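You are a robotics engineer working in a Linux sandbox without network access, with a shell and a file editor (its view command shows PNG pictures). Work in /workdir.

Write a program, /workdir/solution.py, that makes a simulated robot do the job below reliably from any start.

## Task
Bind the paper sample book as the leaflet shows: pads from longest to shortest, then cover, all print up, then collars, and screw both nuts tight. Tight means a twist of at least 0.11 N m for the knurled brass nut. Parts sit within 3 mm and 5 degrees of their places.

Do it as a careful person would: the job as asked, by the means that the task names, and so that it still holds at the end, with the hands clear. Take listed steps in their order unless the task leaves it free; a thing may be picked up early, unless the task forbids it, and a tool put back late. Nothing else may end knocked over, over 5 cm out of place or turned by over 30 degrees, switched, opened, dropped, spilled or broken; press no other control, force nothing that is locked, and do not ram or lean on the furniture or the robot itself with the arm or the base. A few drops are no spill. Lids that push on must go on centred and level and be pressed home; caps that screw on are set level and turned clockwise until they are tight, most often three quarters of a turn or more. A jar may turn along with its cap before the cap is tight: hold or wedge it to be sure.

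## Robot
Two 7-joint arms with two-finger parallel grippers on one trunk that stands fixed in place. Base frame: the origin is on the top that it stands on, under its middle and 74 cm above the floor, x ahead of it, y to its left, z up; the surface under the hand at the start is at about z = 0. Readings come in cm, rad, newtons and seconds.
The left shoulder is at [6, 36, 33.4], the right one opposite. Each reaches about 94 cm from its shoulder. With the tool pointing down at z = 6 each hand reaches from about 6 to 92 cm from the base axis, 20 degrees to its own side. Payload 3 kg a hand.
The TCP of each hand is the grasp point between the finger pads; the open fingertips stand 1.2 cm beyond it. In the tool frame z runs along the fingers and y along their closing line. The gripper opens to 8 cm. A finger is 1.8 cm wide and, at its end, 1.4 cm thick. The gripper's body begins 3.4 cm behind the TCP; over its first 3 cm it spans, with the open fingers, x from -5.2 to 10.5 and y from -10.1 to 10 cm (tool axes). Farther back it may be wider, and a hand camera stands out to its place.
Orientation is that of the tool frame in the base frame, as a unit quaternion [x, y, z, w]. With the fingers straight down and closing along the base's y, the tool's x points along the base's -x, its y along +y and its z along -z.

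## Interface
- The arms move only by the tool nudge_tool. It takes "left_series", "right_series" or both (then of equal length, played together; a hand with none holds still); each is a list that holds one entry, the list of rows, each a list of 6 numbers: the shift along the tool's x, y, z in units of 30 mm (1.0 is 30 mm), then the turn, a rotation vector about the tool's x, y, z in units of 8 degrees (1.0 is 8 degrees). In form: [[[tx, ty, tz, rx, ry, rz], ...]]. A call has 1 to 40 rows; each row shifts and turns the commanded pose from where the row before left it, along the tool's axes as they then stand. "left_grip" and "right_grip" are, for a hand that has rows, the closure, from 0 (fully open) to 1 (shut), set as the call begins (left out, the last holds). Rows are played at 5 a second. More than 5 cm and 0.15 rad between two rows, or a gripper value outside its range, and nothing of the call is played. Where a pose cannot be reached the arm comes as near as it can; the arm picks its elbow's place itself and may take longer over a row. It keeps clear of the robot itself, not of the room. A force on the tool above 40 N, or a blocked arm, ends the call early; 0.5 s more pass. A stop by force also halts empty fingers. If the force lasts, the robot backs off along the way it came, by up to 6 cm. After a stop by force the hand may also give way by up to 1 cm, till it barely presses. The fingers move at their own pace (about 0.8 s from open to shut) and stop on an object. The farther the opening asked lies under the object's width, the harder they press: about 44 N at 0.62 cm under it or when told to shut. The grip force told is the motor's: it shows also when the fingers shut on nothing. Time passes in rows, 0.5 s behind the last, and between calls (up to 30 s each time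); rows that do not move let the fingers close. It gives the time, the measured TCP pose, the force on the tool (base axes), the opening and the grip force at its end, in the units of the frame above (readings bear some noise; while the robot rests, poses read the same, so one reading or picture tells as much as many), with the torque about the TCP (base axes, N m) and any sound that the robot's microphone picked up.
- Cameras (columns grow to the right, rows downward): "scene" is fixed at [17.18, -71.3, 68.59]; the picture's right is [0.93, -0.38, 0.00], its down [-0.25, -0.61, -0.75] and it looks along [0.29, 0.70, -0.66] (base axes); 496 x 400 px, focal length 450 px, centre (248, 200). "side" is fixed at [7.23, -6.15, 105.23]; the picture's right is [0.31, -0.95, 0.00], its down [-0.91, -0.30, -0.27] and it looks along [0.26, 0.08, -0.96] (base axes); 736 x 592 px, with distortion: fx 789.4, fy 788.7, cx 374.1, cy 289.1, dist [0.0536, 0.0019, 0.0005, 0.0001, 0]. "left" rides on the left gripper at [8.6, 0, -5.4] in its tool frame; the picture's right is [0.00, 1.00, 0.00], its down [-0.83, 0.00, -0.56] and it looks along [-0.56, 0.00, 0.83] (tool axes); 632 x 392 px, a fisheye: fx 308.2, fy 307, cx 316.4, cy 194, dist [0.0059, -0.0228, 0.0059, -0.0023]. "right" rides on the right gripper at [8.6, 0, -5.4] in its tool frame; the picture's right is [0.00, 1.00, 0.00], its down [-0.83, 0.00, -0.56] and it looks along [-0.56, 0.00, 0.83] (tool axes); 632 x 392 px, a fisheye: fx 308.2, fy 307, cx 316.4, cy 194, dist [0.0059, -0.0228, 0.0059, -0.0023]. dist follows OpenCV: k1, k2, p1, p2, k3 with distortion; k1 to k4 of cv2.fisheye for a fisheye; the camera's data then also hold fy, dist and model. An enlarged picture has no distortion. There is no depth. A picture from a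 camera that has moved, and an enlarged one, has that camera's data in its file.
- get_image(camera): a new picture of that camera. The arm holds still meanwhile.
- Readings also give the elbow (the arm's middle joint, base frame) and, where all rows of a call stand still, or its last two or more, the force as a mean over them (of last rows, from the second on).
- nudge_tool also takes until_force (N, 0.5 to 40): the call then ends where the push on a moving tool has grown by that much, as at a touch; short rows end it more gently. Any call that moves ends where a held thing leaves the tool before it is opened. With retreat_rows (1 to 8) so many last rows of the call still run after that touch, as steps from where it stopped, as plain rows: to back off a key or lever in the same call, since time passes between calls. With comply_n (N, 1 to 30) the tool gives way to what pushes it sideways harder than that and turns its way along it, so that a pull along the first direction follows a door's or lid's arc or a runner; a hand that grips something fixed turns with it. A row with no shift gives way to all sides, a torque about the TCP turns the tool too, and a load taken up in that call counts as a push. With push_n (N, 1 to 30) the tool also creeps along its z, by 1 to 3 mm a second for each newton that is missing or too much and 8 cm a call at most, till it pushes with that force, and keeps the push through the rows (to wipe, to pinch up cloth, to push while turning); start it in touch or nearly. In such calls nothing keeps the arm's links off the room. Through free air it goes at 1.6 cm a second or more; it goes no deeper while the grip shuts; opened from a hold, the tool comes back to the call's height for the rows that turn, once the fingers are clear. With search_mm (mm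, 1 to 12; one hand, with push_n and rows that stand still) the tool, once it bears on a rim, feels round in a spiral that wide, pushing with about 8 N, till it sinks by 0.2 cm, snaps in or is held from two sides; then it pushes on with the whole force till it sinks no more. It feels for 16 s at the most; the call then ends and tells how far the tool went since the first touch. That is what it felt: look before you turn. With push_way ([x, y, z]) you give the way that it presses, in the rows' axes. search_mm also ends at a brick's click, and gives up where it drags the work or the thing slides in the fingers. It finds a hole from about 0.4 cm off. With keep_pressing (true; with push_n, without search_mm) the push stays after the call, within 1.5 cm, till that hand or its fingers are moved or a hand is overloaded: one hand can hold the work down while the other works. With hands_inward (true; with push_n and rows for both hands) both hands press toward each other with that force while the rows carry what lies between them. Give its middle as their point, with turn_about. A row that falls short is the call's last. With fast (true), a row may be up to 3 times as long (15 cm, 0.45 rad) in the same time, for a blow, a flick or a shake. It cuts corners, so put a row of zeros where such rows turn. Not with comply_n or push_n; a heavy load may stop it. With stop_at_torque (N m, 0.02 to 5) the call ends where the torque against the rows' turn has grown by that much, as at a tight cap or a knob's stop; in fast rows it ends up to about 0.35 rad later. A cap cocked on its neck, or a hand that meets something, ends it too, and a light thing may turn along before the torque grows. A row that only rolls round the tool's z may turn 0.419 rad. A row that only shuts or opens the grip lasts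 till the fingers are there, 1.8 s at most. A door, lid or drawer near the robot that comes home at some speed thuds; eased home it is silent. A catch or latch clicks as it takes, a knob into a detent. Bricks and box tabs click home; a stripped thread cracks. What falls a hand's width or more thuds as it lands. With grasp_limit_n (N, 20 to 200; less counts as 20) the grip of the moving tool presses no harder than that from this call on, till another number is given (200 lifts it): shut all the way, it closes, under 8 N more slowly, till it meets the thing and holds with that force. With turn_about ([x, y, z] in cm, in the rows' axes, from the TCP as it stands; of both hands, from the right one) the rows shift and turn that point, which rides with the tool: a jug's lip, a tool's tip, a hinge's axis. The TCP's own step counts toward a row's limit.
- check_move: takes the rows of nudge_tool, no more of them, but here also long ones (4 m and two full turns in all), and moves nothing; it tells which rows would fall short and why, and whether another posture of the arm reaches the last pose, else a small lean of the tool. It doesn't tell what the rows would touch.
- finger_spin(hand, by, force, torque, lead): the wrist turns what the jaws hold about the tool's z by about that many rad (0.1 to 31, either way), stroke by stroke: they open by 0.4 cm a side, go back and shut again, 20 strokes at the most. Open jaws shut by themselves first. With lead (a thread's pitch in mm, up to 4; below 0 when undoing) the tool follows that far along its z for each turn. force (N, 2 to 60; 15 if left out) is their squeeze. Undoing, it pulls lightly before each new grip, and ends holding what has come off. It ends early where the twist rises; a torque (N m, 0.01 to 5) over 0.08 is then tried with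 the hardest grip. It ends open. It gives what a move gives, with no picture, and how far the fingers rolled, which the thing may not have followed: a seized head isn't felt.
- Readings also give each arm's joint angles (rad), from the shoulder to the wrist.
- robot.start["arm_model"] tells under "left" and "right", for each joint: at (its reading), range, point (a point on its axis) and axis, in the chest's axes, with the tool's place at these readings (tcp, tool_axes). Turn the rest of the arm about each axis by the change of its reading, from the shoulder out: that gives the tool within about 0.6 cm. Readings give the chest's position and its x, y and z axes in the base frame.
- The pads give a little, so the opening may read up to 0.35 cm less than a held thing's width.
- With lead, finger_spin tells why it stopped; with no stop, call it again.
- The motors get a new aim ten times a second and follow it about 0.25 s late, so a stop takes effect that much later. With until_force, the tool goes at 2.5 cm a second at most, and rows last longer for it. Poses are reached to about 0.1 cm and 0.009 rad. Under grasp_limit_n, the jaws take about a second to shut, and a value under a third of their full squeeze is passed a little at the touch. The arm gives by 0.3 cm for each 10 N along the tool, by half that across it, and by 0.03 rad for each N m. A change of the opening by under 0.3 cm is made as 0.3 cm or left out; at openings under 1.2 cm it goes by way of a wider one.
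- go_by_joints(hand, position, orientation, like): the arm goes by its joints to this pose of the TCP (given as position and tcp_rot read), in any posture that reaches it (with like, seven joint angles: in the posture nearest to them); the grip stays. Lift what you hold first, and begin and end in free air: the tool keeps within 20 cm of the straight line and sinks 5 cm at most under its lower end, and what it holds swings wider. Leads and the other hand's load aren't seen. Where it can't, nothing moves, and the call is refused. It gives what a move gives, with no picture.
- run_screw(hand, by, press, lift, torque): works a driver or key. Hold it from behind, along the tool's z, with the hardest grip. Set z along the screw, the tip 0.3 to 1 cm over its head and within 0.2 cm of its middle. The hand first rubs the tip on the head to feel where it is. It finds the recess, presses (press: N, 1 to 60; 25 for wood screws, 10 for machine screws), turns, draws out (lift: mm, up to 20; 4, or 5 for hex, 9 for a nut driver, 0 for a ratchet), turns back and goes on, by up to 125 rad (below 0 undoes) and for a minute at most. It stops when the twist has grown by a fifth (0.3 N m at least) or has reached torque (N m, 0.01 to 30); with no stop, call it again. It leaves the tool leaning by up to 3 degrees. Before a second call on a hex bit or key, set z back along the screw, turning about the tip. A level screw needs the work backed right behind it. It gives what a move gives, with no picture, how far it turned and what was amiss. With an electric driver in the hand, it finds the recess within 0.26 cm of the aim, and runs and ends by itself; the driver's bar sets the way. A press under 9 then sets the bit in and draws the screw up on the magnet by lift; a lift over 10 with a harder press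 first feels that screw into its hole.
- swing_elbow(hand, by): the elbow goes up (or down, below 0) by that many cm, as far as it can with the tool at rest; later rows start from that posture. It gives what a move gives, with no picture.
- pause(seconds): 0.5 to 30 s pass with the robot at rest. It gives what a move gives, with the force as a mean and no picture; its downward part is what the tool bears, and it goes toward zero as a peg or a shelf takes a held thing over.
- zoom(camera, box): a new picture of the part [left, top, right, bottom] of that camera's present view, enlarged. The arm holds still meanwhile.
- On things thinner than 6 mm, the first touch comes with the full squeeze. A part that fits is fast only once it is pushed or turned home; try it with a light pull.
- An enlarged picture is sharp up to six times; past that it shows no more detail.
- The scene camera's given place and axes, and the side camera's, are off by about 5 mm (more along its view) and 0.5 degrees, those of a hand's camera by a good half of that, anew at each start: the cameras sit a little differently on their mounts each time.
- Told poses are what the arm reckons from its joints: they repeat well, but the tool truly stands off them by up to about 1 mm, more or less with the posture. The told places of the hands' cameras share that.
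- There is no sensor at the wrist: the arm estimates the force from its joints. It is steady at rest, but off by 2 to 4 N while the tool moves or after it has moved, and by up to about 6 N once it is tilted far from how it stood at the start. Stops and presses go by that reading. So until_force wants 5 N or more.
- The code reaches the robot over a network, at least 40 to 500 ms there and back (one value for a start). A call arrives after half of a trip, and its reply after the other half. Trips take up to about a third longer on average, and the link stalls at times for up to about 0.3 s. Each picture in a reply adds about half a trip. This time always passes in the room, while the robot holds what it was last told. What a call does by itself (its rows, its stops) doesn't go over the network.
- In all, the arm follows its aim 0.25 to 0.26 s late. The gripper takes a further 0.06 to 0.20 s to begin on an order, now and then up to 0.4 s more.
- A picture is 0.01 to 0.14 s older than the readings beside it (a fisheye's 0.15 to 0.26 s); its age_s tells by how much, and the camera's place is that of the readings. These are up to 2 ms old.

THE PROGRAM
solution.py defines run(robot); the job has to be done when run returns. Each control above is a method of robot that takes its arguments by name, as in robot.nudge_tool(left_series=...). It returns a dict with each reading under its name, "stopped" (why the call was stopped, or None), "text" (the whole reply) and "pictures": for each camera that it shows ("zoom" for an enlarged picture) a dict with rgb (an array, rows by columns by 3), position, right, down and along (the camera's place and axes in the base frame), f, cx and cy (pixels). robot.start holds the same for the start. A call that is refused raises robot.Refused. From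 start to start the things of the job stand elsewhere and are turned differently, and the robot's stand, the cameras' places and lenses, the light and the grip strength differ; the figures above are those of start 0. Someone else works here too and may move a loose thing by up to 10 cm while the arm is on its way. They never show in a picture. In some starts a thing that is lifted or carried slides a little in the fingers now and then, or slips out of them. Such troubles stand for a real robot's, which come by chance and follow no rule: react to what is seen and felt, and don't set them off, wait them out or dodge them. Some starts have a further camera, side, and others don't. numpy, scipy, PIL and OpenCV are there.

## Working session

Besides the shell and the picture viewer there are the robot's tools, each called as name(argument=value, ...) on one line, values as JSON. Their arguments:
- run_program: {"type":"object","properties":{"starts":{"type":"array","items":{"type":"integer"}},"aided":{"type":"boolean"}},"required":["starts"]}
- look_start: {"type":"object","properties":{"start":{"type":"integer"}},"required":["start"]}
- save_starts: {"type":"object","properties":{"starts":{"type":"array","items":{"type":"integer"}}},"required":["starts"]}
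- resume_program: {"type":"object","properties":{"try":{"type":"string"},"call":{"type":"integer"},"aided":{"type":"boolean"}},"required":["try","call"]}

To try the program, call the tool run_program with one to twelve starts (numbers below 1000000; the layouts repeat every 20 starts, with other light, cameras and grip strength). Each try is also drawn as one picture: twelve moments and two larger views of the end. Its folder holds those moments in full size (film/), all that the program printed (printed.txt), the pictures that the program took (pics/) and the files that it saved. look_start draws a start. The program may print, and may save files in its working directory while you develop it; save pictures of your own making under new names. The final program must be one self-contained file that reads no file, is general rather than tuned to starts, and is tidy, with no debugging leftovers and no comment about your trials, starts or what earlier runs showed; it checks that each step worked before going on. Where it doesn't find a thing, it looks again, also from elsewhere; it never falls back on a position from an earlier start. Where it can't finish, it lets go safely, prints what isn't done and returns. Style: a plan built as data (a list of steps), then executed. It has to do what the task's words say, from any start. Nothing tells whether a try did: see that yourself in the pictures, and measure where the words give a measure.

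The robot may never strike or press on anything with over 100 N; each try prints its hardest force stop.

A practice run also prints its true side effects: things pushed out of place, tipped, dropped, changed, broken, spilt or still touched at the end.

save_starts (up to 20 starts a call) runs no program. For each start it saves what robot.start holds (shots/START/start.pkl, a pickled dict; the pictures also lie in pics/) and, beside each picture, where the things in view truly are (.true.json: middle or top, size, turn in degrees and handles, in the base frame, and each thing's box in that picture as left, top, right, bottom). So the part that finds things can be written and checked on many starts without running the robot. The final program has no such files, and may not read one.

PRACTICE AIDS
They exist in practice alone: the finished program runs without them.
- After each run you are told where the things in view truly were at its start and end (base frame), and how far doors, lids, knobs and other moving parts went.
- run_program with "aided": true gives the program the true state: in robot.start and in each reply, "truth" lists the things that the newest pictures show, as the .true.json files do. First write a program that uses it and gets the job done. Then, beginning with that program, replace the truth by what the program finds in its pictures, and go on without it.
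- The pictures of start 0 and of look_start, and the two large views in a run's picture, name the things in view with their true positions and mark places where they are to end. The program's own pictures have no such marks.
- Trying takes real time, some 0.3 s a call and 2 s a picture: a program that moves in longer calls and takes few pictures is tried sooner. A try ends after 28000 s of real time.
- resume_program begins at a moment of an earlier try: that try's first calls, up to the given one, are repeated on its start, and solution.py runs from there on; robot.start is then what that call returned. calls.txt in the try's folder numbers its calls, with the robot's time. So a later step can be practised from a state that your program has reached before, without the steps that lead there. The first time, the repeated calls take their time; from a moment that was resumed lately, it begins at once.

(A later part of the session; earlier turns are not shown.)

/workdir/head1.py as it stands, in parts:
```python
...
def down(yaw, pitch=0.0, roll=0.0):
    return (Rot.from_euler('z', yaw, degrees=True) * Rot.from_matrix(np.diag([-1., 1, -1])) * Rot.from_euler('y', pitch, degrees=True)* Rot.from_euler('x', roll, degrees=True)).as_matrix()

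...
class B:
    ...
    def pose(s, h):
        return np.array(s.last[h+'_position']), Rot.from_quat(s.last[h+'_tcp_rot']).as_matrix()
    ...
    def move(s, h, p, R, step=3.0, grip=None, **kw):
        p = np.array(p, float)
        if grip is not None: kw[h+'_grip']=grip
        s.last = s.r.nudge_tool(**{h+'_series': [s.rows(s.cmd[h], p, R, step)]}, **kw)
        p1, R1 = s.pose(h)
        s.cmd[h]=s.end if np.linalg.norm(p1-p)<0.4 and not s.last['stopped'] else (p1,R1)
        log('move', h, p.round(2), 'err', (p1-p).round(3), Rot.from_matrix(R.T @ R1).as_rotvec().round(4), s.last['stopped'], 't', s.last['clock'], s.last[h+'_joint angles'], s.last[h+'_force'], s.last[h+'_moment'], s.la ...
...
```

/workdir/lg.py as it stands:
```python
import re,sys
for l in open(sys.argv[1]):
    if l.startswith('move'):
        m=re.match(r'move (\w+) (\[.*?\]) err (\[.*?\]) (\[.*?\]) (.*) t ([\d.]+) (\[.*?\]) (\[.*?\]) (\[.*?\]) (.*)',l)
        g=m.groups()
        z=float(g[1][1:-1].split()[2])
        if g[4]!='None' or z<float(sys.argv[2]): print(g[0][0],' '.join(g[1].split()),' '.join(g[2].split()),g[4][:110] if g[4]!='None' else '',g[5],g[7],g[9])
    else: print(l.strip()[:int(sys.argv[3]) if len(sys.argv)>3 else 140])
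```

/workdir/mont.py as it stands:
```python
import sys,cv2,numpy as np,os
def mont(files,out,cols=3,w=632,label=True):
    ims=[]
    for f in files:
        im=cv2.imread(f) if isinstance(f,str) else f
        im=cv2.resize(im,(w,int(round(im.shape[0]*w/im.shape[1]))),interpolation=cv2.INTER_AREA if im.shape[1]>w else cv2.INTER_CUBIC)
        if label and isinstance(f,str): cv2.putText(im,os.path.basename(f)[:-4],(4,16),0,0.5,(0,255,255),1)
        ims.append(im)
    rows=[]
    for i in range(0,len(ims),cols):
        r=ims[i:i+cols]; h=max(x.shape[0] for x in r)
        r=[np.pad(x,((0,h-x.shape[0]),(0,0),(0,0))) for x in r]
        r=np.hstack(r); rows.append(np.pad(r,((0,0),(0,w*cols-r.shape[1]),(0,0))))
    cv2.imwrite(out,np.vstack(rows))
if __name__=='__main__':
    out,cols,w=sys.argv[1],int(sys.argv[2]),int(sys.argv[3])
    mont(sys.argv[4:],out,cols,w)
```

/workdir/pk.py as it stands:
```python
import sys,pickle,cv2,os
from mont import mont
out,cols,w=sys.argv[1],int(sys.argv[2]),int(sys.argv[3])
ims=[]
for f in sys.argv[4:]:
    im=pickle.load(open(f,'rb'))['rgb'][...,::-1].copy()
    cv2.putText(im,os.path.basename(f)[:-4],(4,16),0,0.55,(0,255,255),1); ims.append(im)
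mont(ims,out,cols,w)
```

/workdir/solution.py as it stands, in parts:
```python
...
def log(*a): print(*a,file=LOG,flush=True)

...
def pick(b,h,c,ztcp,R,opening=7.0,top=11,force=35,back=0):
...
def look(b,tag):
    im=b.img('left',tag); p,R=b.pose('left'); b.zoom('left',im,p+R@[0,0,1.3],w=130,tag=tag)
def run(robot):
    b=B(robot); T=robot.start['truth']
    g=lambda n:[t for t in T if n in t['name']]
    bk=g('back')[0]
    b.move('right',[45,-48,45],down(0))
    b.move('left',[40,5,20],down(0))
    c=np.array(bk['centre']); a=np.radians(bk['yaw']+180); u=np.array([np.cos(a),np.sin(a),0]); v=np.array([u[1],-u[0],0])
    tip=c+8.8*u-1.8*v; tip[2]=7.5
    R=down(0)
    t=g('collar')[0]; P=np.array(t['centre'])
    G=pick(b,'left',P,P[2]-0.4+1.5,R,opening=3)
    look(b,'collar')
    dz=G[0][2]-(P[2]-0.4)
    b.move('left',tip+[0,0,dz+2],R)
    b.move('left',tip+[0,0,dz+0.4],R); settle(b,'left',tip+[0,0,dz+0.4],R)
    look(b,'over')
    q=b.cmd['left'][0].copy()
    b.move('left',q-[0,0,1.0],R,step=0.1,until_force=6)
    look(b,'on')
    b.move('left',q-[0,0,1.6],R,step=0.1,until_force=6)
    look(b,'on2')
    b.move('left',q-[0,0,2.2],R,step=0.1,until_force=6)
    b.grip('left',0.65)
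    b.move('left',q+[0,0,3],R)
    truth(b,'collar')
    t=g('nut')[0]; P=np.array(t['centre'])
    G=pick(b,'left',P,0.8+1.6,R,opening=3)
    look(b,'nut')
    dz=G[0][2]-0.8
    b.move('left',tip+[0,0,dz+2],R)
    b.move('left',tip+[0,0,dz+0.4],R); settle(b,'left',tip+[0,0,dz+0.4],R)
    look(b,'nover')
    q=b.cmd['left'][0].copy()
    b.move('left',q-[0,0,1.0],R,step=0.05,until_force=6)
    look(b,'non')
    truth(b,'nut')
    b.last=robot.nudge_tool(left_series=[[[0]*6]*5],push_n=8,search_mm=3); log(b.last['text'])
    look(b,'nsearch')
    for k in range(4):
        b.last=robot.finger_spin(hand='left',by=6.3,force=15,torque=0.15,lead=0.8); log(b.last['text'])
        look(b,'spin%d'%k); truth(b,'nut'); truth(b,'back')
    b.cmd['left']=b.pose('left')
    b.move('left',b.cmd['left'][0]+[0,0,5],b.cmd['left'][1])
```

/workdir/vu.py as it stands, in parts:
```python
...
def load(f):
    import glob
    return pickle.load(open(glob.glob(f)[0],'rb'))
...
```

```bash
cd /workdir && python3 lg.py runs/020_start0/log.txt 10 900 | cut -c1-900; python3 pk.py v/m.png 4 400 runs/020_start0/p*zoom*.pkl
```

```text
l [46.7 -6.5 4.3] [-0.05 -0.02 0.09]  8.3 [1.1, 1.2, 0.0] 3.0 0.0 
l [46.74 -6.48 4.25] [-0.109 -0.019 0.008]  9.1 [0.9, 0.9, -1.0] 3.0 0.0 
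l [46.79 -6.49 4.28] [-0.053 -0.045 -0.027]  9.8 [0.3, -0.3, 0.1] 3.0 0.0 
l [46.77 -6.46 4.3 ] [-0.016 -0.096 0.068]  10.6 [1.3, 1.3, -1.4] 3.0 0.1 
l [46.73 -6.42 4.26] [ 0.001 -0.007 0.018]  11.4 [-0.6, 0.9, -0.7] 3.0 0.1 
l [46.71 -6.47 4.27] [-0.013 0.014 0.013]  12.2 [-0.7, 1.2, -0.6] 3.0 0.0 
l [46.71 -6.5 4.28] [-0.014 0.043 0.003]  13.0 [-0.6, 1.2, -0.6] 3.0 0.2 
settled 5 [ 0.   -0.04  0.02]
l [46.71 -6.51 2.3 ] [-0.044 0.025 0.26 ] stopped in row 5 (left hand): the force on the tool changed by as much as was asked; the commanded pose now li 14.8 [0.8, 0.4, 1.4] 3.0 0.0 
l [46.67 -6.48 2.56] [-0.01 0. 0.01]  16.7 [-0.1, 1.0, 0.9] 1.29 29.1 
l [46.7 -6.5 4.1] [ 0. -0.03 -0.05]  17.6 [1.0, 0.5, -2.4] 1.29 29.3 
l [27.7 10.8 9.67] [-0.02 -0.06 0.06]  22.4 [-0.3, 1.9, -0.7] 1.29 29.0 
l [27.71 10.84 9.64] [ 0.018 -0.014 0.12 ]  23.2 [-0.5, 1.2, -0.4] 1.29 28.8 
l [27.69 10.82 9.6 ] [-0.007 -0.081 0.065]  24.0 [-0.9, 0.7, -0.5] 1.29 28.9 
l [27.7 10.86 9.61] [-0.032 -0.114 0.055]  24.8 [-0.9, 0.7, -0.5] 1.29 29.0 
l [27.72 10.9 9.61] [-0.009 -0.047 0.065]  25.6 [-1.1, -0.1, -1.4] 1.29 29.0 
l [27.71 10.87 9.6 ] [-0.001 -0.017 0.07 ]  26.4 [-1.1, -0.1, -1.3] 1.29 28.9 
l [27.7 10.84 9.6 ] [-0.021 -0.097 0.07 ]  27.1 [-1.8, 0.9, -1.8] 1.29 28.6 
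settled 5 [-0.01 -0.05  0.  ]
l [27.7 10.83 8.6 ] [ 0.012 -0.072 0.05 ]  30.0 [-0.1, 0.5, 0.0] 1.29 29.3 
l [27.7 10.83 8. ] [ 0.022 -0.062 0.06 ]  32.2 [-0.9, 1.9, -0.1] 1.29 28.8 
l [27.7 10.83 7.4 ] [ 0.022 -0.092 0.08 ]  34.5 [-1.1, 0.1, 0.8] 1.29 29.1 
l [27.7 10.83 7.4 ] [ 0.012 -0.092 0.07 ]  35.9 [-1.0, 0.0, 0.8] 2.81 0.1 
truth [([27.7, 10.8, 1.1], -113.0, 0, [0.7, 1.5]), ([39.5, -5.0, 0.4], 124.0, 0, [0.0, 0.8])]
l [49.3 -2.6 4.4] [ 0.02 -0.08 0. ]  40.5 [0.2, 0.9, -0.7] 3.08 0.1 
l [49.28 -2.54 4.4 ] [ 0.016 -0.068 -0.01 ]  41.3 [-0.3, 1.1, -1.6] 3.08 0.1 
settled 1 [0.   0.01 0.01]
l [49.29 -2.54 2.4 ] [ 0.092 -0.082 1.19 ] stopped in row 5 (left hand): the force on the tool changed by as much as was asked; the commanded pose now li 42.8 [-1.3, 0.7, 0.2] 3.08 0.1 
l [49.38 -2.62 3.59] [-0.02 -0.01 0.02]  44.4 [0.0, 1.0, -0.6] 0.0 0.0 
l [49.3 -2.6 4.2] [-0.08 0.04 -0.03]  45.2 [-0.6, 0.4, -1.8] 0.0 0.1 
settled 5 [0.06 0.03 0.02]
l [27.85 10.84 9.81] [-0.154 -0.039 -0.111]  59.8 [0.7, 2.6, 0.5] 0.0 0.0 
truth [([49.3, -2.3, 1.5], -131.0, 0, [0.8, 2.3]), ([49.8, 1.1, 1.5], 22.0, 0, [0.8, 2.3])]
clock: 65.2
left_position: [27.75, 11.12, 8.79]
left_tcp_rot: [-0.003, 1.0, -0.001, 0.002]
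left_force: [0.5, 0.5, -1.6]
left_mean force: [-1.46, 1.25, 6.17]
left_moment: [-0.02, 0.05, -0.01]
left_opening: 0.0
left_gripper_force: 0.1
left_joint angles: [0.394, -0.019, 0.468, 2.937, 0.028, 0.216, 0.841]
left_elbow: [10.8, 29.99, 65.11]
right_position: [44.99, -48.02, 45.02]
right_tcp_rot: [0.001, 1.0, -0.001, 0.0]
right_force: [-1.7, -1.7, -3.7]
right_mean force: [-1.81, -1.87, -3.47]
right_moment: [0.04, -0.07, 0.04]
right_opening: 8.0
right_gripper_force: 0.0
right_joint angles: [-0.063, -0.49, -0.19, 2.25, -0.093, 1.374, -0.211]
right_elbow: [-1.8, -37.09, 65.08]
left joints allow a turn about the tool's z of: [4.363, -1.222]
the left tool went since the first touch: [0.02, 0.35, 0.0]
chest position: [0.01, -0.01, 33.39]
chest axes: [[1.0, 0.0, 0.0], [0.0, 1.0, 0.0], [0.0, 0.0, 1.0]]
stops so far: 1, the hardest at 40 N
stopped in row 5 (left hand): the force on the tool passed its limit at 40 N (the readings are from after the stop); the commanded pose is now the measured one
clock: 67.5
left_position: [27.76, 11.12, 8.8]
left_tcp_rot: [-0.004, 1.0, 0.0, 0.002]
left_force: [0.6, 0.5, -1.7]
left_mean force: [0.58, 0.49, -1.6]
left_moment: [-0.03, 0.05, -0.01]
left_opening: 0.0
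left_gripper_force: 0.1
left_joint angles: [0.394, -0.019, 0.468, 2.937, 0.028, 0.218, 0.841]
left_elbow: [10.8, 29.99, 65.11]
right_position: [44.99, -48.02, 45.02]
right_tcp_rot: [0.001, 1.0, -0.001, 0.0]
right_force: [-1.8, -1.5, -3.7]
right_mean force: [-1.86, -1.59, -3.8]
right_moment: [0.02, -0.07, 0.06]
right_opening: 8.0
right_gripper_force: 0.0
right_joint angles: [-0.063, -0.49, -0.19, 2.25, -0.093, 1.375, -0.211]
right_elbow: [-1.8, -37.09, 65.08]
chest position: [0.01, -0.01, 33.39]
chest axes: [[1.0, 0.0, 0.0], [0.0, 1.0, 0.0], [0.0, 0.0, 1.0]]
stops so far: 1, the hardest at 40 N
fingers rolled: 0.0
strokes: 0
stopped: the jaws are shut, and hold nothing
truth [([49.3, -2.3, 1.5], -131.0, 0, [0.8, 2.3]), ([49.8, 1.1, 1.5], 22.0, 0, [0.8, 2.3])]
truth [([29.5, 2.0, 3.9], -90.0, 0, [0.3, 7.5])]
clock: 70.1
left_position: [27.76, 11.12, 8.8]
left_tcp_rot: [-0.004, 1.0, -0.001, 0.002]
left_force: [0.6, 0.5, -1.6]
left_mean force: [0.55, 0.5, -1.63]
left_moment: [-0.02, 0.05, -0.01]
left_opening: 0.0
left_gripper_force: 0.0
left_joint angles: [0.394, -0.019, 0.468, 2.937, 0.028, 0.218, 0.841]
left_elbow: [10.8, 29.99, 65.11]
right_position: [44.99, -48.02, 45.02]
right_tcp_rot: [0.001, 1.0, -0.001, 0.0]
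right_force: [-1.7, -1.4, -3.7]
right_mean force: [-1.86, -1.57, -3.78]
right_moment: [0.02, -0.06, 0.03]
right_opening: 8.0
right_gripper_force: 0.0
right_joint angles: [-0.063, -0.49, -0.19, 2.25, -0.093, 1.375, -0.211]
right_elbow: [-1.8, -37.09, 65.08]
chest position: [0.01, -0.01, 33.39]
chest axes: [[1.0, 0.0, 0.0], [0.0, 1.0, 0.0], [0.0, 0.0, 1.0]]
stops so far: 1, the hardest at 40 N
fingers rolled: 0.0
strokes: 0
stopped: the jaws are shut, and hold nothing
truth [([49.3, -2.3, 1.5], -131.0, 0, [0.8, 2.3]), ([49.8, 1.1, 1.5], 22.0, 0, [0.8, 2.3])]
truth [([29.5, 2.0, 3.9], -90.0, 0, [0.3, 7.5])]
clock: 72.7
left_position: [27.76, 11.12, 8.8]
left_tcp_rot: [-0.004, 1.0, -0.001, 0.002]
left_force: [0.6, 0.6, -1.7]
left_mean force: [0.55, 0.49, -1.64]
left_moment: [-0.03, 0.05, -0.01]
left_opening: 0.0
left_gripper_force: 0.1
left_joint angles: [0.394, -0.019, 0.468, 2.937, 0.028, 0.218, 0.841]
left_elbow: [10.8, 29.99, 65.11]
right_position: [44.99, -48.02, 45.02]
right_tcp_rot: [0.001, 1.0, -0.001, 0.0]
right_force: [-2.0, -1.6, -3.8]
right_mean force: [-1.85, -1.59, -3.76]
right_moment: [0.03, -0.09, 0.05]
right_opening: 8.0
right_gripper_force: 0.1
right_joint angles: [-0.063, -0.49, -0.19, 2.25, -0.093, 1.374, -0.211]
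right_elbow: [-1.8, -37.09, 65.08]
chest position: [0.01, -0.01, 33.39]
chest axes: [[1.0, 0.0, 0.0], [0.0, 1.0, 0.0], [0.0, 0.0, 1.0]]
stops so far: 1, the hardest at 40 N
fingers rolled: 0.0
strokes: 0
stopped: the jaws are shut, and hold nothing
truth [([49.3, -2.3, 1.5], -131.0, 0, [0.8, 2.3]), ([49.8, 1.1, 1.5], 22.0, 0, [0.8, 2.3])]
truth [([29.5, 2.0, 3.9], -90.0, 0, [0.3, 7.5])]
clock: 75.4
left_position: [27.76, 11.12, 8.8]
left_tcp_rot: [-0.004, 1.0, -0.001, 0.002]
left_force: [0.6, 0.4, -1.7]
left_mean force: [0.56, 0.48, -1.66]
left_moment: [-0.02, 0.05, -0.01]
left_opening: 0.0
left_gripper_force: 0.0
left_joint angles: [0.394, -0.019, 0.468, 2.937, 0.028, 0.218, 0.841]
left_elbow: [10.8, 29.99, 65.11]
right_position: [44.99, -48.02, 45.02]
right_tcp_rot: [0.001, 1.0, -0.001, 0.0]
right_force: [-1.7, -1.6, -3.8]
right_mean force: [-1.84, -1.6, -3.79]
right_moment: [0.04, -0.05, 0.05]
right_opening: 8.0
right_gripper_force: 0.0
right_joint angles: [-0.063, -0.49, -0.19, 2.25, -0.093, 1.375, -0.211]
right_elbow: [-1.8, -37.09, 65.08]
chest position: [0.01, -0.01, 33.39]
chest axes: [[1.0, 0.0, 0.0], [0.0, 1.0, 0.0], [0.0, 0.0, 1.0]]
stops so far: 1, the hardest at 40 N
fingers rolled: 0.0
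strokes: 0
stopped: the jaws are shut, and hold nothing
truth [([49.3, -2.3, 1.5], -131.0, 0, [0.8, 2.3]), ([49.8, 1.1, 1.5], 22.0, 0, [0.8, 2.3])]
truth [([29.5, 2.0, 3.9], -90.0, 0, [0.3, 7.5])]
```

View /workdir/v/m.png

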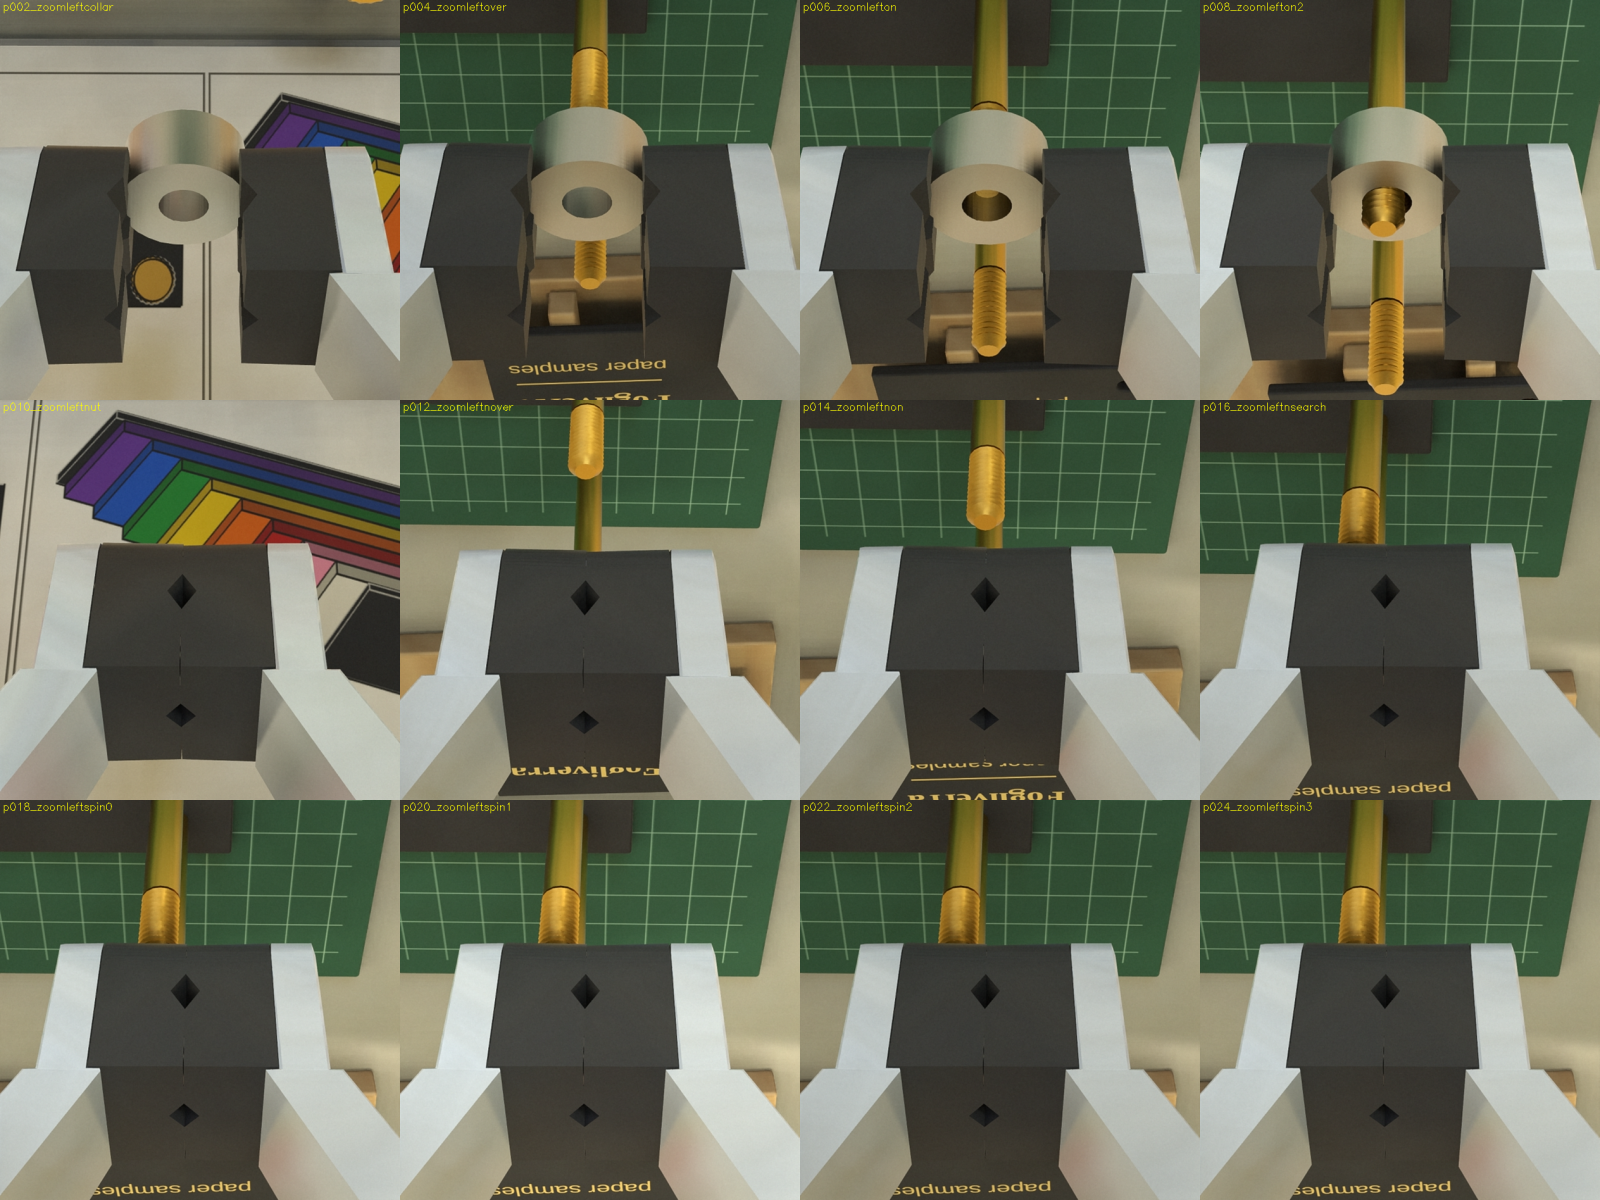

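```bash
cd /workdir && python3 - <<'EOF'
s=open('solution.py').read()
i=s.index("    t=g('collar')[0]"); j=s.index("    t=g('nut')[0]")
s=s[:i]+s[j:]
s=s.replace("G=pick(b,'left',P,0.8+1.6,R,opening=3)","G=pick(b,'left',P-[0,0.1,0],0.8+1.7,R,opening=2.4)\n    if not G or b.last['left_opening']<1: return")
s=s.replace("    b.last=robot.nudge_tool(left_series=[[[0]*6]*5],push_n=8,search_mm=3); log(b.last['text'])\n    look(b,'nsearch')\n","")
s=s.replace("log(b.last['text'])","log(short(b.last['text']))")
s=s.replace("def run(robot):","def short(t): return ' | '.join(l for l in t.split('\\n') if not l.startswith(('right','chest','left_elbow')))\ndef run(robot):")
open('solution.py','w').write(s)
EOF
```

```text
(no output)
```

run_program(starts=[0], aided=true)

```text
start 0: the program ran to its end; ended at 130 s after 44 calls; force stops 0; side effects: none; picture: runs/021_start0/film.png
truly, at the start (base frame, cm): back board with posts middle [29.5, 2.0, 3.9], turned -90.0 degrees; purple paper pad middle [32.2, 30.5, 1.9], turned -90.0 degrees; blue paper pad middle [40.8, -26.5, 1.9], turned -90.0 degrees; green paper pad middle [23.6, -26.5, 1.9], turned -90.0 degrees; yellow paper pad middle [49.4, 30.5, 1.9], turned -90.0 degrees; orange paper pad middle [49.4, -26.5, 1.9], turned -90.0 degrees; red paper pad middle [23.6, 30.5, 1.9], turned -90.0 degrees; pink paper pad middle [40.8, 30.5, 1.9], turned -90.0 degrees; white paper pad middle [32.2, -26.5, 1.9], turned -90.0 degrees; front cover middle [45.5, 11.7, 1.8], turned -86.0 degrees; steel collar middle [46.7, -6.5, 1.2], turned -113.0 degrees; steel collar middle [39.5, -5.0, 0.4], turned 124.0 degrees; knurled brass nut middle [49.3, -2.6, 1.5], turned -127.0 degrees; knurled brass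 nut middle [49.9, 1.1, 1.5], turned 22.0 degrees; sample book leaflet middle [62.6, 2.0, 13.3], turned -90.0 degrees; left pad board middle [36.5, 30.5, 0.8], turned -90.0 degrees
truly, at the end (base frame, cm): back board with posts middle [18.8, 10.8, 3.9], turned 169.0 degrees; purple paper pad middle [32.2, 30.5, 1.9], turned -90.0 degrees; blue paper pad middle [40.8, -26.5, 1.9], turned -90.0 degrees; green paper pad middle [23.6, -26.5, 1.9], turned -90.0 degrees; yellow paper pad middle [49.4, 30.5, 1.9], turned -90.0 degrees; orange paper pad middle [49.4, -26.5, 1.9], turned -90.0 degrees; red paper pad middle [23.6, 30.5, 1.9], turned -90.0 degrees; pink paper pad middle [40.8, 30.5, 1.9], turned -90.0 degrees; white paper pad middle [32.2, -26.5, 1.9], turned -90.0 degrees; front cover middle [45.5, 11.7, 1.8], turned -86.0 degrees; steel collar middle [46.7, -6.5, 1.2], turned -113.0 degrees; steel collar middle [39.5, -5.0, 0.4], turned 124.0 degrees; knurled brass nut middle [27.8, 10.8, 7.5], turned -128.0 degrees; knurled brass nut middle [49.9, 1.1, 1.5], turned 22.0 degrees; green work mat middle [29.5, 2.0, 0.2], turned -90.0 degrees; cover board middle [46.1, 3.2, 0.8], turned -86.0 degrees
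```

```bash
cd /workdir && python3 lg.py runs/021_start0/log.txt 10 900 | cut -c1-900; python3 pk.py v/m.png 4 400 runs/021_start0/p*zoom*.pkl
```

```text
l [49.3 -2.7 4.5] [-0.08 -0.01 0.04]  8.1 [-0.2, 1.4, -0.5] 2.42 0.1 
l [49.36 -2.69 4.48] [-0.04 -0.042 0.043]  8.9 [-1.0, 2.4, -2.5] 2.42 0.0 
settled 1 [-0.02  0.03 -0.02]
l [49.36 -2.69 2.5 ] [-0.054 -0.085 0.07 ]  10.5 [0.6, 1.7, -1.1] 2.42 0.1 
l [49.36 -2.69 2.5 ] [-0.004 -0.025 0.063]  11.7 [-0.5, 1.3, -1.1] 1.72 30.4 
l [49.3 -2.7 4.3] [-0.07 -0.01 0. ]  12.7 [-1.0, 2.3, -3.0] 1.72 30.1 
l [27.7 10.8 9.66] [-0.07 -0.01 0.04]  17.6 [0.6, 1.1, -0.9] 1.72 29.9 
l [27.75 10.81 9.64] [ 0.007 -0.002 0.053]  18.4 [0.7, 0.9, -2.3] 1.72 29.8 
l [27.71 10.81 9.62] [ 0.008 -0.088 0.068]  19.1 [0.9, 2.5, -2.0] 1.72 29.8 
l [27.7 10.86 9.6 ] [-0.07 -0.001 0.058]  19.9 [-0.7, 1.8, -0.6] 1.72 29.8 
l [27.75 10.82 9.6 ] [-0.023 -0.003 0.073]  20.7 [-0.8, 1.2, -0.7] 1.72 29.2 
settled 4 [-0.03 -0.02 -0.01]
l [27.75 10.82 8.6 ] [ 0.026 -0.015 0.113] stopped in row 20 (left hand): the force on the tool changed by as much as was asked; the commanded pose now l 25.7 [-0.6, 0.5, -0.9] 1.72 30.3 
truth [([27.7, 10.9, 7.8], -127.0, 0, [7.0, 8.5]), ([49.9, 1.1, 1.5], 22.0, 0, [0.8, 2.3])]
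clock: 45.0 | left_position: [27.72, 10.78, 8.63] | left_tcp_rot: [1.0, -0.01, -0.001, 0.0] | left_force: [-0.3, 0.6, -1.7] | left_mean force: [-0.27, 0.53, -1.6] | left_moment: [-0.13, 0.07, 0.04] | left_opening: 2.85 | left_gripper_force: 0.0 | left_joint angles: [0.449, -0.005, 0.414, 2.927, 0.012, 0.22, -2.309] | fingers rolled: 6.301 | strokes: 3
truth [([27.7, 10.9, 7.7], -127.0, 0, [7.0, 8.4]), ([49.9, 1.1, 1.5], 22.0, 0, [0.8, 2.3])]
truth [([28.6, 1.9, 3.9], -96.0, 0, [0.3, 7.5])]
clock: 72.7 | left_position: [27.76, 10.78, 8.58] | left_tcp_rot: [1.0, -0.018, -0.002, 0.002] | left_force: [0.2, -0.5, -0.1] | left_mean force: [0.16, -0.49, -0.02] | left_moment: [0.05, 0.0, 0.1] | left_opening: 2.85 | left_gripper_force: 0.0 | left_joint angles: [0.44, -0.002, 0.422, 2.927, 0.024, 0.216, -2.34] | fingers rolled: 6.301 | strokes: 3
truth [([27.8, 10.9, 7.6], -128.0, 0, [6.9, 8.3]), ([49.9, 1.1, 1.5], 22.0, 0, [0.8, 2.3])]
truth [([26.6, 1.9, 3.9], -109.0, 0, [0.3, 7.5])]
clock: 100.6 | left_position: [27.78, 10.73, 8.52] | left_tcp_rot: [1.0, -0.029, -0.003, 0.0] | left_force: [-0.7, 2.3, -1.6] | left_mean force: [-0.62, 2.32, -1.58] | left_moment: [-0.26, -0.08, -0.05] | left_opening: 2.85 | left_gripper_force: 0.2 | left_joint angles: [0.424, 0.003, 0.435, 2.922, 0.017, 0.222, -2.358] | fingers rolled: 6.301 | strokes: 3
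truth [([27.7, 10.8, 7.5], -128.0, 0, [6.8, 8.3]), ([49.9, 1.1, 1.5], 22.0, 0, [0.8, 2.3])]
truth [([23.6, 2.8, 3.9], -129.0, 0, [0.3, 7.5])]
clock: 128.8 | left_position: [27.72, 10.78, 8.42] | left_tcp_rot: [0.999, -0.037, -0.003, -0.001] | left_force: [0.4, 0.8, -0.3] | left_mean force: [0.38, 0.77, -0.19] | left_moment: [-0.1, 0.0, 0.03] | left_opening: 2.85 | left_gripper_force: 0.0 | left_joint angles: [0.407, 0.005, 0.452, 2.923, 0.005, 0.22, -2.36] | fingers rolled: 6.301 | strokes: 3
truth [([27.8, 10.8, 7.5], -128.0, 0, [6.7, 8.2]), ([49.9, 1.1, 1.5], 22.0, 0, [0.8, 2.3])]
truth [([18.8, 10.8, 3.9], 169.0, 0, [0.3, 7.5])]
```

View /workdir/v/m.png

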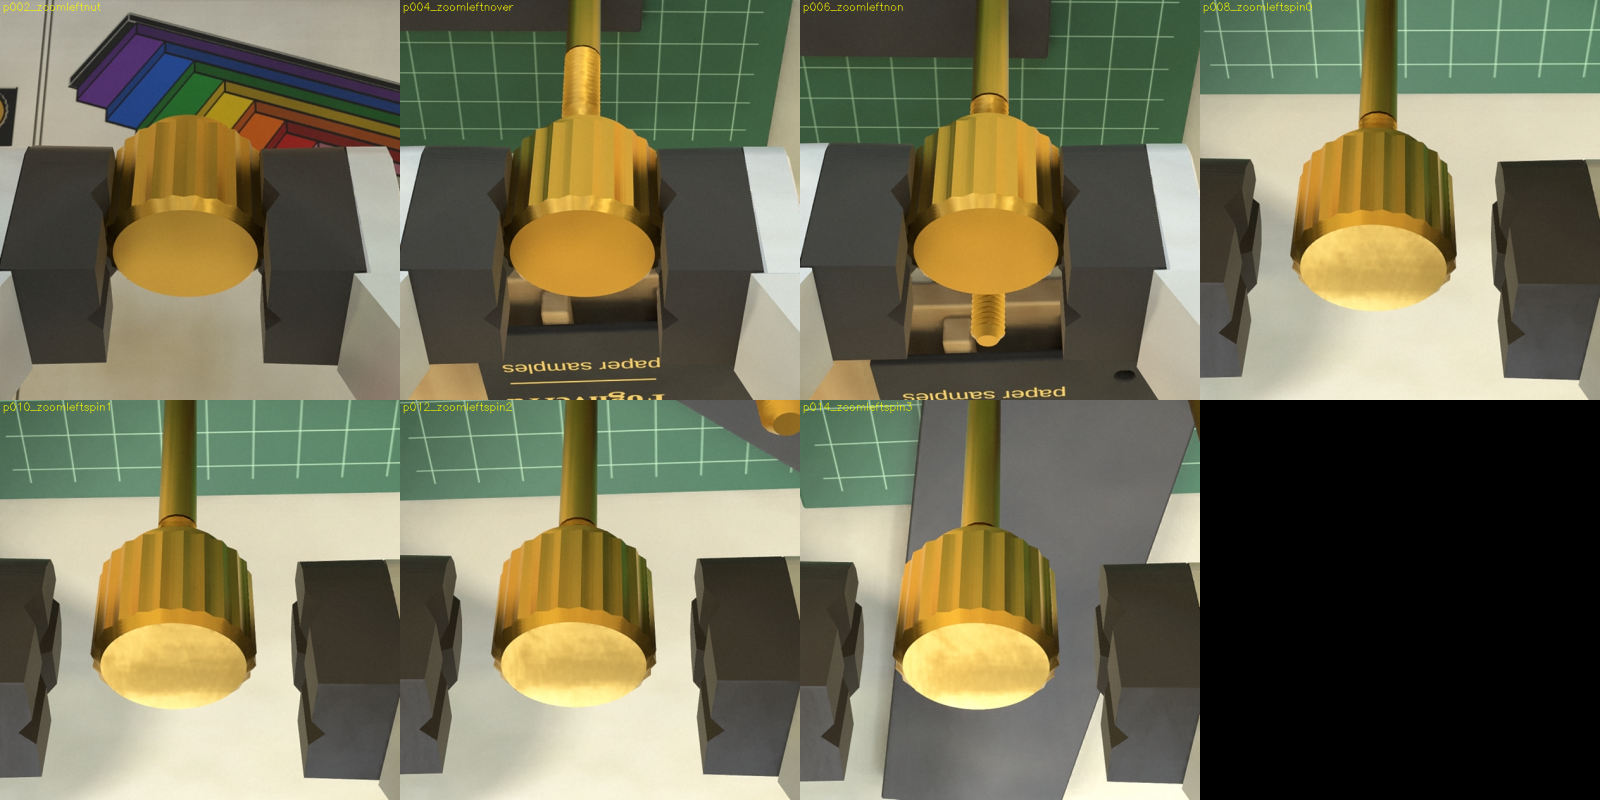

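```bash
cd /workdir
cat head1.py > solution.py && cat >> solution.py <<'EOF'
def chk(b,h,pts):
    rows=[]; a=b.cmd[h]
    for p,R in pts:
        p=np.array(p,float); n=len(rows)
        rv=Rot.from_matrix(a[1].T@R).as_rotvec()
        rows.append([float(x) for x in list(a[1].T@(p-a[0])/3)+list(np.degrees(rv)/8)]); a=(p,R)
    t=b.r.check_move(**{h+'_series':[rows]})['text']
    return t
def run(robot):
    b=B(robot)
    b.move('right',[45,-48,45],down(0))
    b.last=robot.go_by_joints(hand='left',position=[38,5,22],orientation=[0,1,0,0],like=[0.45,-0.2,0.35,2.6,0.1,0.7,0.8]); b.cmd['left']=b.pose('left')
    b.move('left',[36,5,16],down(-90,10))
    seen=set()
    def row(h,name,x,y,yaw,pits,gate):
        s=''
        for pt in pits:
            R=down(yaw,pt)
            t=chk(b,h,[(gate,R),([x,y,6],R),([x,y,2.5],R)])
            ok='every row is in reach' in t
            s+=' %d:%s'%(pt,'Y' if ok else ('a' if 'another posture' in t and 'no other' not in t else '-'))
            if not ok and len(seen)<4: seen.add(t); log(t[-500:])
        log(h,name,x,round(y,1),s)
    for yl in (23.7,29,35.5):
        for g in (1.4,-1.4): row('left','purple',32.2,yl+g,-90,(0,10,20,30,40),[34,12,9])
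        for g in (1.4,-1.4,-5.2): row('left','red',23.6,yl+g,-90,(0,20,30,40,50),[30,10,9])
    for yr in (-22.5,-28,-33.3):
        for nm,x in (('green',23.6),('white',32.2),('blue',40.8),('orange',49.4)):
            row('left',nm,x,yr+1.4,-90,(20,10,0,-10,-20),[34,-10,9])
    b.move('left',[45,48,45],down(0))
    b.move('right',[36,-8,18],down(45)); b.move('right',[36,-5,16],down(90))
    for yl in (23.7,29,35.5):
        for g in (0,-5.2): row('right','red',23.6,yl+g,90,(0,-10,-20,-25),[30,10,9])
        for g in (0,-5.2): row('right','purple',32.2,yl+g,90,(0,-10,-20),[30,10,9])
    for yr in (-22.5,-28,-33.3):
        for g in (1.4,5.2,7.2): row('right','green',23.6,yr+g,90,(0,20,30,40,50),[30,-10,9])
        row('right','orange',49.4,yr,90,(0,20),[34,-10,9])
EOF
```

```text
(no output)
```

run_program(starts=[0], aided=true)

```text
start 0: the program ran to its end; ended at 38 s after 234 calls; force stops 0; side effects: none; picture: runs/022_start0/film.png
truly, at the start (base frame, cm): back board with posts middle [29.5, 2.0, 3.9], turned -90.0 degrees; purple paper pad middle [32.2, 30.5, 1.9], turned -90.0 degrees; blue paper pad middle [40.8, -26.5, 1.9], turned -90.0 degrees; green paper pad middle [23.6, -26.5, 1.9], turned -90.0 degrees; yellow paper pad middle [49.4, 30.5, 1.9], turned -90.0 degrees; orange paper pad middle [49.4, -26.5, 1.9], turned -90.0 degrees; red paper pad middle [23.6, 30.5, 1.9], turned -90.0 degrees; pink paper pad middle [40.8, 30.5, 1.9], turned -90.0 degrees; white paper pad middle [32.2, -26.5, 1.9], turned -90.0 degrees; front cover middle [45.5, 11.7, 1.8], turned -86.0 degrees; steel collar middle [46.7, -6.5, 1.2], turned -113.0 degrees; steel collar middle [39.5, -5.0, 0.4], turned 124.0 degrees; knurled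 brass nut middle [49.3, -2.6, 1.5], turned -127.0 degrees; knurled brass nut middle [49.9, 1.1, 1.5], turned 22.0 degrees; sample book leaflet middle [62.6, 2.0, 13.3], turned -90.0 degrees; left pad board middle [36.5, 30.5, 0.8], turned -90.0 degrees
truly, at the end (base frame, cm): back board with posts middle [29.5, 2.0, 3.9], turned -90.0 degrees; purple paper pad middle [32.2, 30.5, 1.9], turned -90.0 degrees; blue paper pad middle [40.8, -26.5, 1.9], turned -90.0 degrees; green paper pad middle [23.6, -26.5, 1.9], turned -90.0 degrees; yellow paper pad middle [49.4, 30.5, 1.9], turned -90.0 degrees; orange paper pad middle [49.4, -26.5, 1.9], turned -90.0 degrees; red paper pad middle [23.6, 30.5, 1.9], turned -90.0 degrees; pink paper pad middle [40.8, 30.5, 1.9], turned -90.0 degrees; white paper pad middle [32.2, -26.5, 1.9], turned -90.0 degrees; front cover middle [45.5, 11.7, 1.8], turned -86.0 degrees; steel collar middle [46.7, -6.5, 1.2], turned -113.0 degrees; steel collar middle [39.5, -5.0, 0.4], turned 124.0 degrees; knurled brass nut middle [49.3, -2.6, 1.5], turned -127.0 degrees; knurled brass nut middle [49.9, 1.1, 1.5], turned 22.0 degrees; green work mat middle [29.5, 2.0, 0.2], turned -90.0 degrees; cover board middle [46.1, 3.2, 0.8], turned -86.0 degrees
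```

```bash
cd /workdir && grep -v '^move' runs/022_start0/log.txt | cut -c1-420
```

```text
left purple 32.2 25.1  0:Y 10:Y 20:Y 30:Y 40:Y
left purple 32.2 22.3  0:Y 10:Y 20:Y 30:Y 40:Y
left hand would fall short: row 2 (row 2: joint 4 at its end (1 is at the shoulder); short by 4.2 cm and 0.0 rad; another posture of the arm reaches the last pose)
left red 23.6 25.1  0:a 20:Y 30:Y 40:Y 50:Y
left hand would fall short: row 2 (row 2: joint 4 at its end (1 is at the shoulder); short by 1.9 cm and 0.0 rad; another posture of the arm reaches the last pose)
left red 23.6 22.3  0:a 20:Y 30:Y 40:Y 50:Y
left red 23.6 18.5  0:Y 20:Y 30:Y 40:Y 50:Y
left purple 32.2 30.4  0:Y 10:Y 20:Y 30:Y 40:Y
left purple 32.2 27.6  0:Y 10:Y 20:Y 30:Y 40:Y
left hand would fall short: row 2, 3 (row 2: joint 4 at its end (1 is at the shoulder); short by 8.7 cm and 0.0 rad; no clear posture reaches the last pose from here; it does with the tool turned by [0.0, 0.524, 0.0] rad about the base axes)
left hand would fall short: row 2, 3 (row 2: joint 4 at its end (1 is at the shoulder); short by 3.9 cm and 0.0 rad; no clear posture reaches the last pose from here; it does with the tool turned by [0.0, 0.244, 0.087] rad about the base axes)
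left red 23.6 30.4  0:- 20:- 30:- 40:Y 50:Y
left red 23.6 27.6  0:- 20:a 30:Y 40:Y 50:Y
left red 23.6 23.8  0:a 20:Y 30:Y 40:Y 50:Y
left purple 32.2 36.9  0:Y 10:Y 20:Y 30:Y 40:Y
left purple 32.2 34.1  0:Y 10:Y 20:Y 30:Y 40:Y
left red 23.6 36.9  0:- 20:- 30:- 40:- 50:-
left red 23.6 34.1  0:- 20:- 30:- 40:- 50:-
left red 23.6 30.3  0:- 20:- 30:- 40:Y 50:Y
left green 23.6 -21.1  20:Y 10:Y 0:Y -10:Y -20:Y
left white 32.2 -21.1  20:Y 10:Y 0:Y -10:Y -20:Y
left blue 40.8 -21.1  20:Y 10:Y 0:Y -10:Y -20:Y
left orange 49.4 -21.1  20:Y 10:Y 0:Y -10:Y -20:Y
left green 23.6 -26.6  20:- 10:- 0:Y -10:Y -20:Y
left white 32.2 -26.6  20:Y 10:Y 0:Y -10:Y -20:Y
left blue 40.8 -26.6  20:Y 10:Y 0:Y -10:Y -20:Y
left orange 49.4 -26.6  20:- 10:Y 0:Y -10:Y -20:Y
left green 23.6 -31.9  20:- 10:- 0:- -10:- -20:-
left white 32.2 -31.9  20:Y 10:Y 0:Y -10:Y -20:Y
left blue 40.8 -31.9  20:- 10:Y 0:Y -10:Y -20:Y
left orange 49.4 -31.9  20:- 10:- 0:- -10:Y -20:Y
right red 23.6 23.7  0:Y -10:Y -20:Y -25:Y
right red 23.6 18.5  0:Y -10:Y -20:Y -25:Y
right purple 32.2 23.7  0:Y -10:Y -20:Y
right purple 32.2 18.5  0:Y -10:Y -20:Y
right red 23.6 29  0:- -10:- -20:Y -25:Y
right red 23.6 23.8  0:Y -10:Y -20:Y -25:Y
right purple 32.2 29  0:Y -10:Y -20:Y
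right purple 32.2 23.8  0:Y -10:Y -20:Y
right red 23.6 35.5  0:- -10:- -20:- -25:-
right red 23.6 30.3  0:- -10:- -20:- -25:-
right purple 32.2 35.5  0:Y -10:Y -20:Y
right purple 32.2 30.3  0:Y -10:Y -20:Y
right green 23.6 -21.1  0:a 20:Y 30:Y 40:Y 50:Y
right green 23.6 -17.3  0:Y 20:Y 30:Y 40:Y 50:Y
right green 23.6 -15.3  0:Y 20:Y 30:Y 40:Y 50:Y
right orange 49.4 -22.5  0:Y 20:Y
right green 23.6 -26.6  0:a 20:a 30:Y 40:Y 50:Y
right green 23.6 -22.8  0:a 20:Y 30:Y 40:Y 50:Y
right green 23.6 -20.8  0:a 20:Y 30:Y 40:Y 50:Y
right orange 49.4 -28  0:Y 20:Y
right green 23.6 -31.9  0:- 20:- 30:- 40:- 50:-
right green 23.6 -28.1  0:- 20:a 30:Y 40:Y 50:Y
right green 23.6 -26.1  0:a 20:Y 30:Y 40:Y 50:Y
right orange 49.4 -33.3  0:Y 20:Y
```

```bash
cd /workdir
ls runs/005_start22 | head -50; python3 - <<'EOF'
from vu import *
for k in (1,2,3,4,6,8,10,12,13,14,15,16,17,18,19):
    c=load('runs/005_start22/p%03d*'%k); print(k,c['rgb'].shape,np.round(c['position'],1),np.round(c['along'],2),round(c['f']),c['state']['left_position'],c['state']['left_tcp_rot'])
print(c.keys())
EOF
python3 pk.py v/m.png 3 632 runs/005_start{22,23,30}/p001* runs/005_start{22,23,30}/p012*  runs/005_start{22,23,30}/p013*
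```

```text
calls.txt
film
film.png
log.txt
p001_leftsurvey.pkl
p002_leftcal.pkl
p003_zoomleftcal.pkl
p004_leftcal.pkl
p005_zoomleftcal.pkl
p006_leftcal.pkl
p007_zoomleftcal.pkl
p008_leftcal.pkl
p009_zoomleftcal.pkl
p010_leftcal.pkl
p011_zoomleftcal.pkl
p012_leftwide.pkl
p013_zoomleftwide.pkl
p014_leftwide.pkl
p015_zoomleftwide.pkl
p016_leftpart.pkl
p017_zoomleftpart.pkl
p018_leftpart.pkl
p019_zoomleftpart.pkl
p020_leftpart.pkl
p021_zoomleftpart.pkl
p022_leftpart.pkl
p023_zoomleftpart.pkl
p024_leftpart.pkl
p025_zoomleftpart.pkl
p026_leftpart.pkl
p027_zoomleftpart.pkl
p028_leftpart.pkl
p029_zoomleftpart.pkl
p030_leftpart.pkl
p031_zoomleftpart.pkl
pics
printed.txt
solution.py
1 (392, 632, 3) [15.4 -0.  35.4] [ 0.56  0.   -0.83] 308 [24.02, -0.09, 29.93] [-0.001, 1.0, 0.001, 0.001]
2 (392, 632, 3) [29.6 14.4 20.8] [-0.   -0.56 -0.83] 308 [29.51, 5.73, 15.39] [0.708, 0.706, -0.001, 0.0]
3 (632, 632, 3) [29.6 14.4 20.8] [-0.   -0.56 -0.83] 1016 [29.51, 5.73, 15.39] [0.708, 0.706, -0.001, 0.0]
4 (392, 632, 3) [29.6 14.4 15.9] [-0.   -0.56 -0.83] 308 [29.49, 5.75, 10.46] [0.707, 0.707, 0.0, -0.001]
6 (392, 632, 3) [23.6 14.5 15.9] [ 0.   -0.56 -0.83] 308 [23.51, 5.79, 10.43] [0.706, 0.708, 0.001, -0.001]
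8 (392, 632, 3) [22.1 15.1 15.8] [ 0.49 -0.28 -0.83] 308 [29.5, 10.7, 10.37] [0.255, 0.967, 0.0, 0.001]
10 (392, 632, 3) [29.6 14.7 19.7] [ 0.   -0.16 -0.99] 308 [29.51, 9.09, 11.06] [0.689, 0.691, 0.155, -0.154]
12 (392, 632, 3) [36.5 -7.  21.3] [ 0.56  0.   -0.83] 308 [45.05, -7.04, 15.87] [-0.002, 1.0, -0.001, -0.002]
13 (632, 632, 3) [36.5 -7.  21.3] [ 0.56 -0.   -0.83] 502 [45.05, -7.04, 15.87] [-0.002, 1.0, -0.001, -0.002]
14 (392, 632, 3) [36.5 11.1 21.3] [ 0.56 -0.   -0.83] 308 [45.03, 10.96, 15.85] [0.0, 1.0, -0.001, -0.001]
15 (632, 632, 3) [36.5 11.1 21.3] [ 0.56  0.   -0.83] 502 [45.03, 10.96, 15.85] [0.0, 1.0, -0.001, -0.001]
16 (392, 632, 3) [29.5 -5.1 13. ] [ 0.56  0.   -0.83] 308 [38.07, -5.21, 7.56] [0.0, 1.0, 0.002, -0.001]
17 (632, 632, 3) [29.5 -5.1 13. ] [ 0.56  0.   -0.83] 2099 [38.07, -5.21, 7.56] [0.0, 1.0, 0.002, -0.001]
18 (392, 632, 3) [32.6 -9.1 12. ] [ 0.56  0.   -0.83] 308 [41.12, -9.15, 6.47] [0.0, 1.0, 0.002, -0.003]
19 (632, 632, 3) [32.5 -9.1 12. ] [ 0.56  0.   -0.83] 1755 [41.12, -9.15, 6.47] [0.0, 1.0, 0.002, -0.003]
dict_keys(['position', 'right', 'down', 'along', 'f', 'cx', 'cy', 'age_s', 'rgb', 'truth0', 'state'])
```

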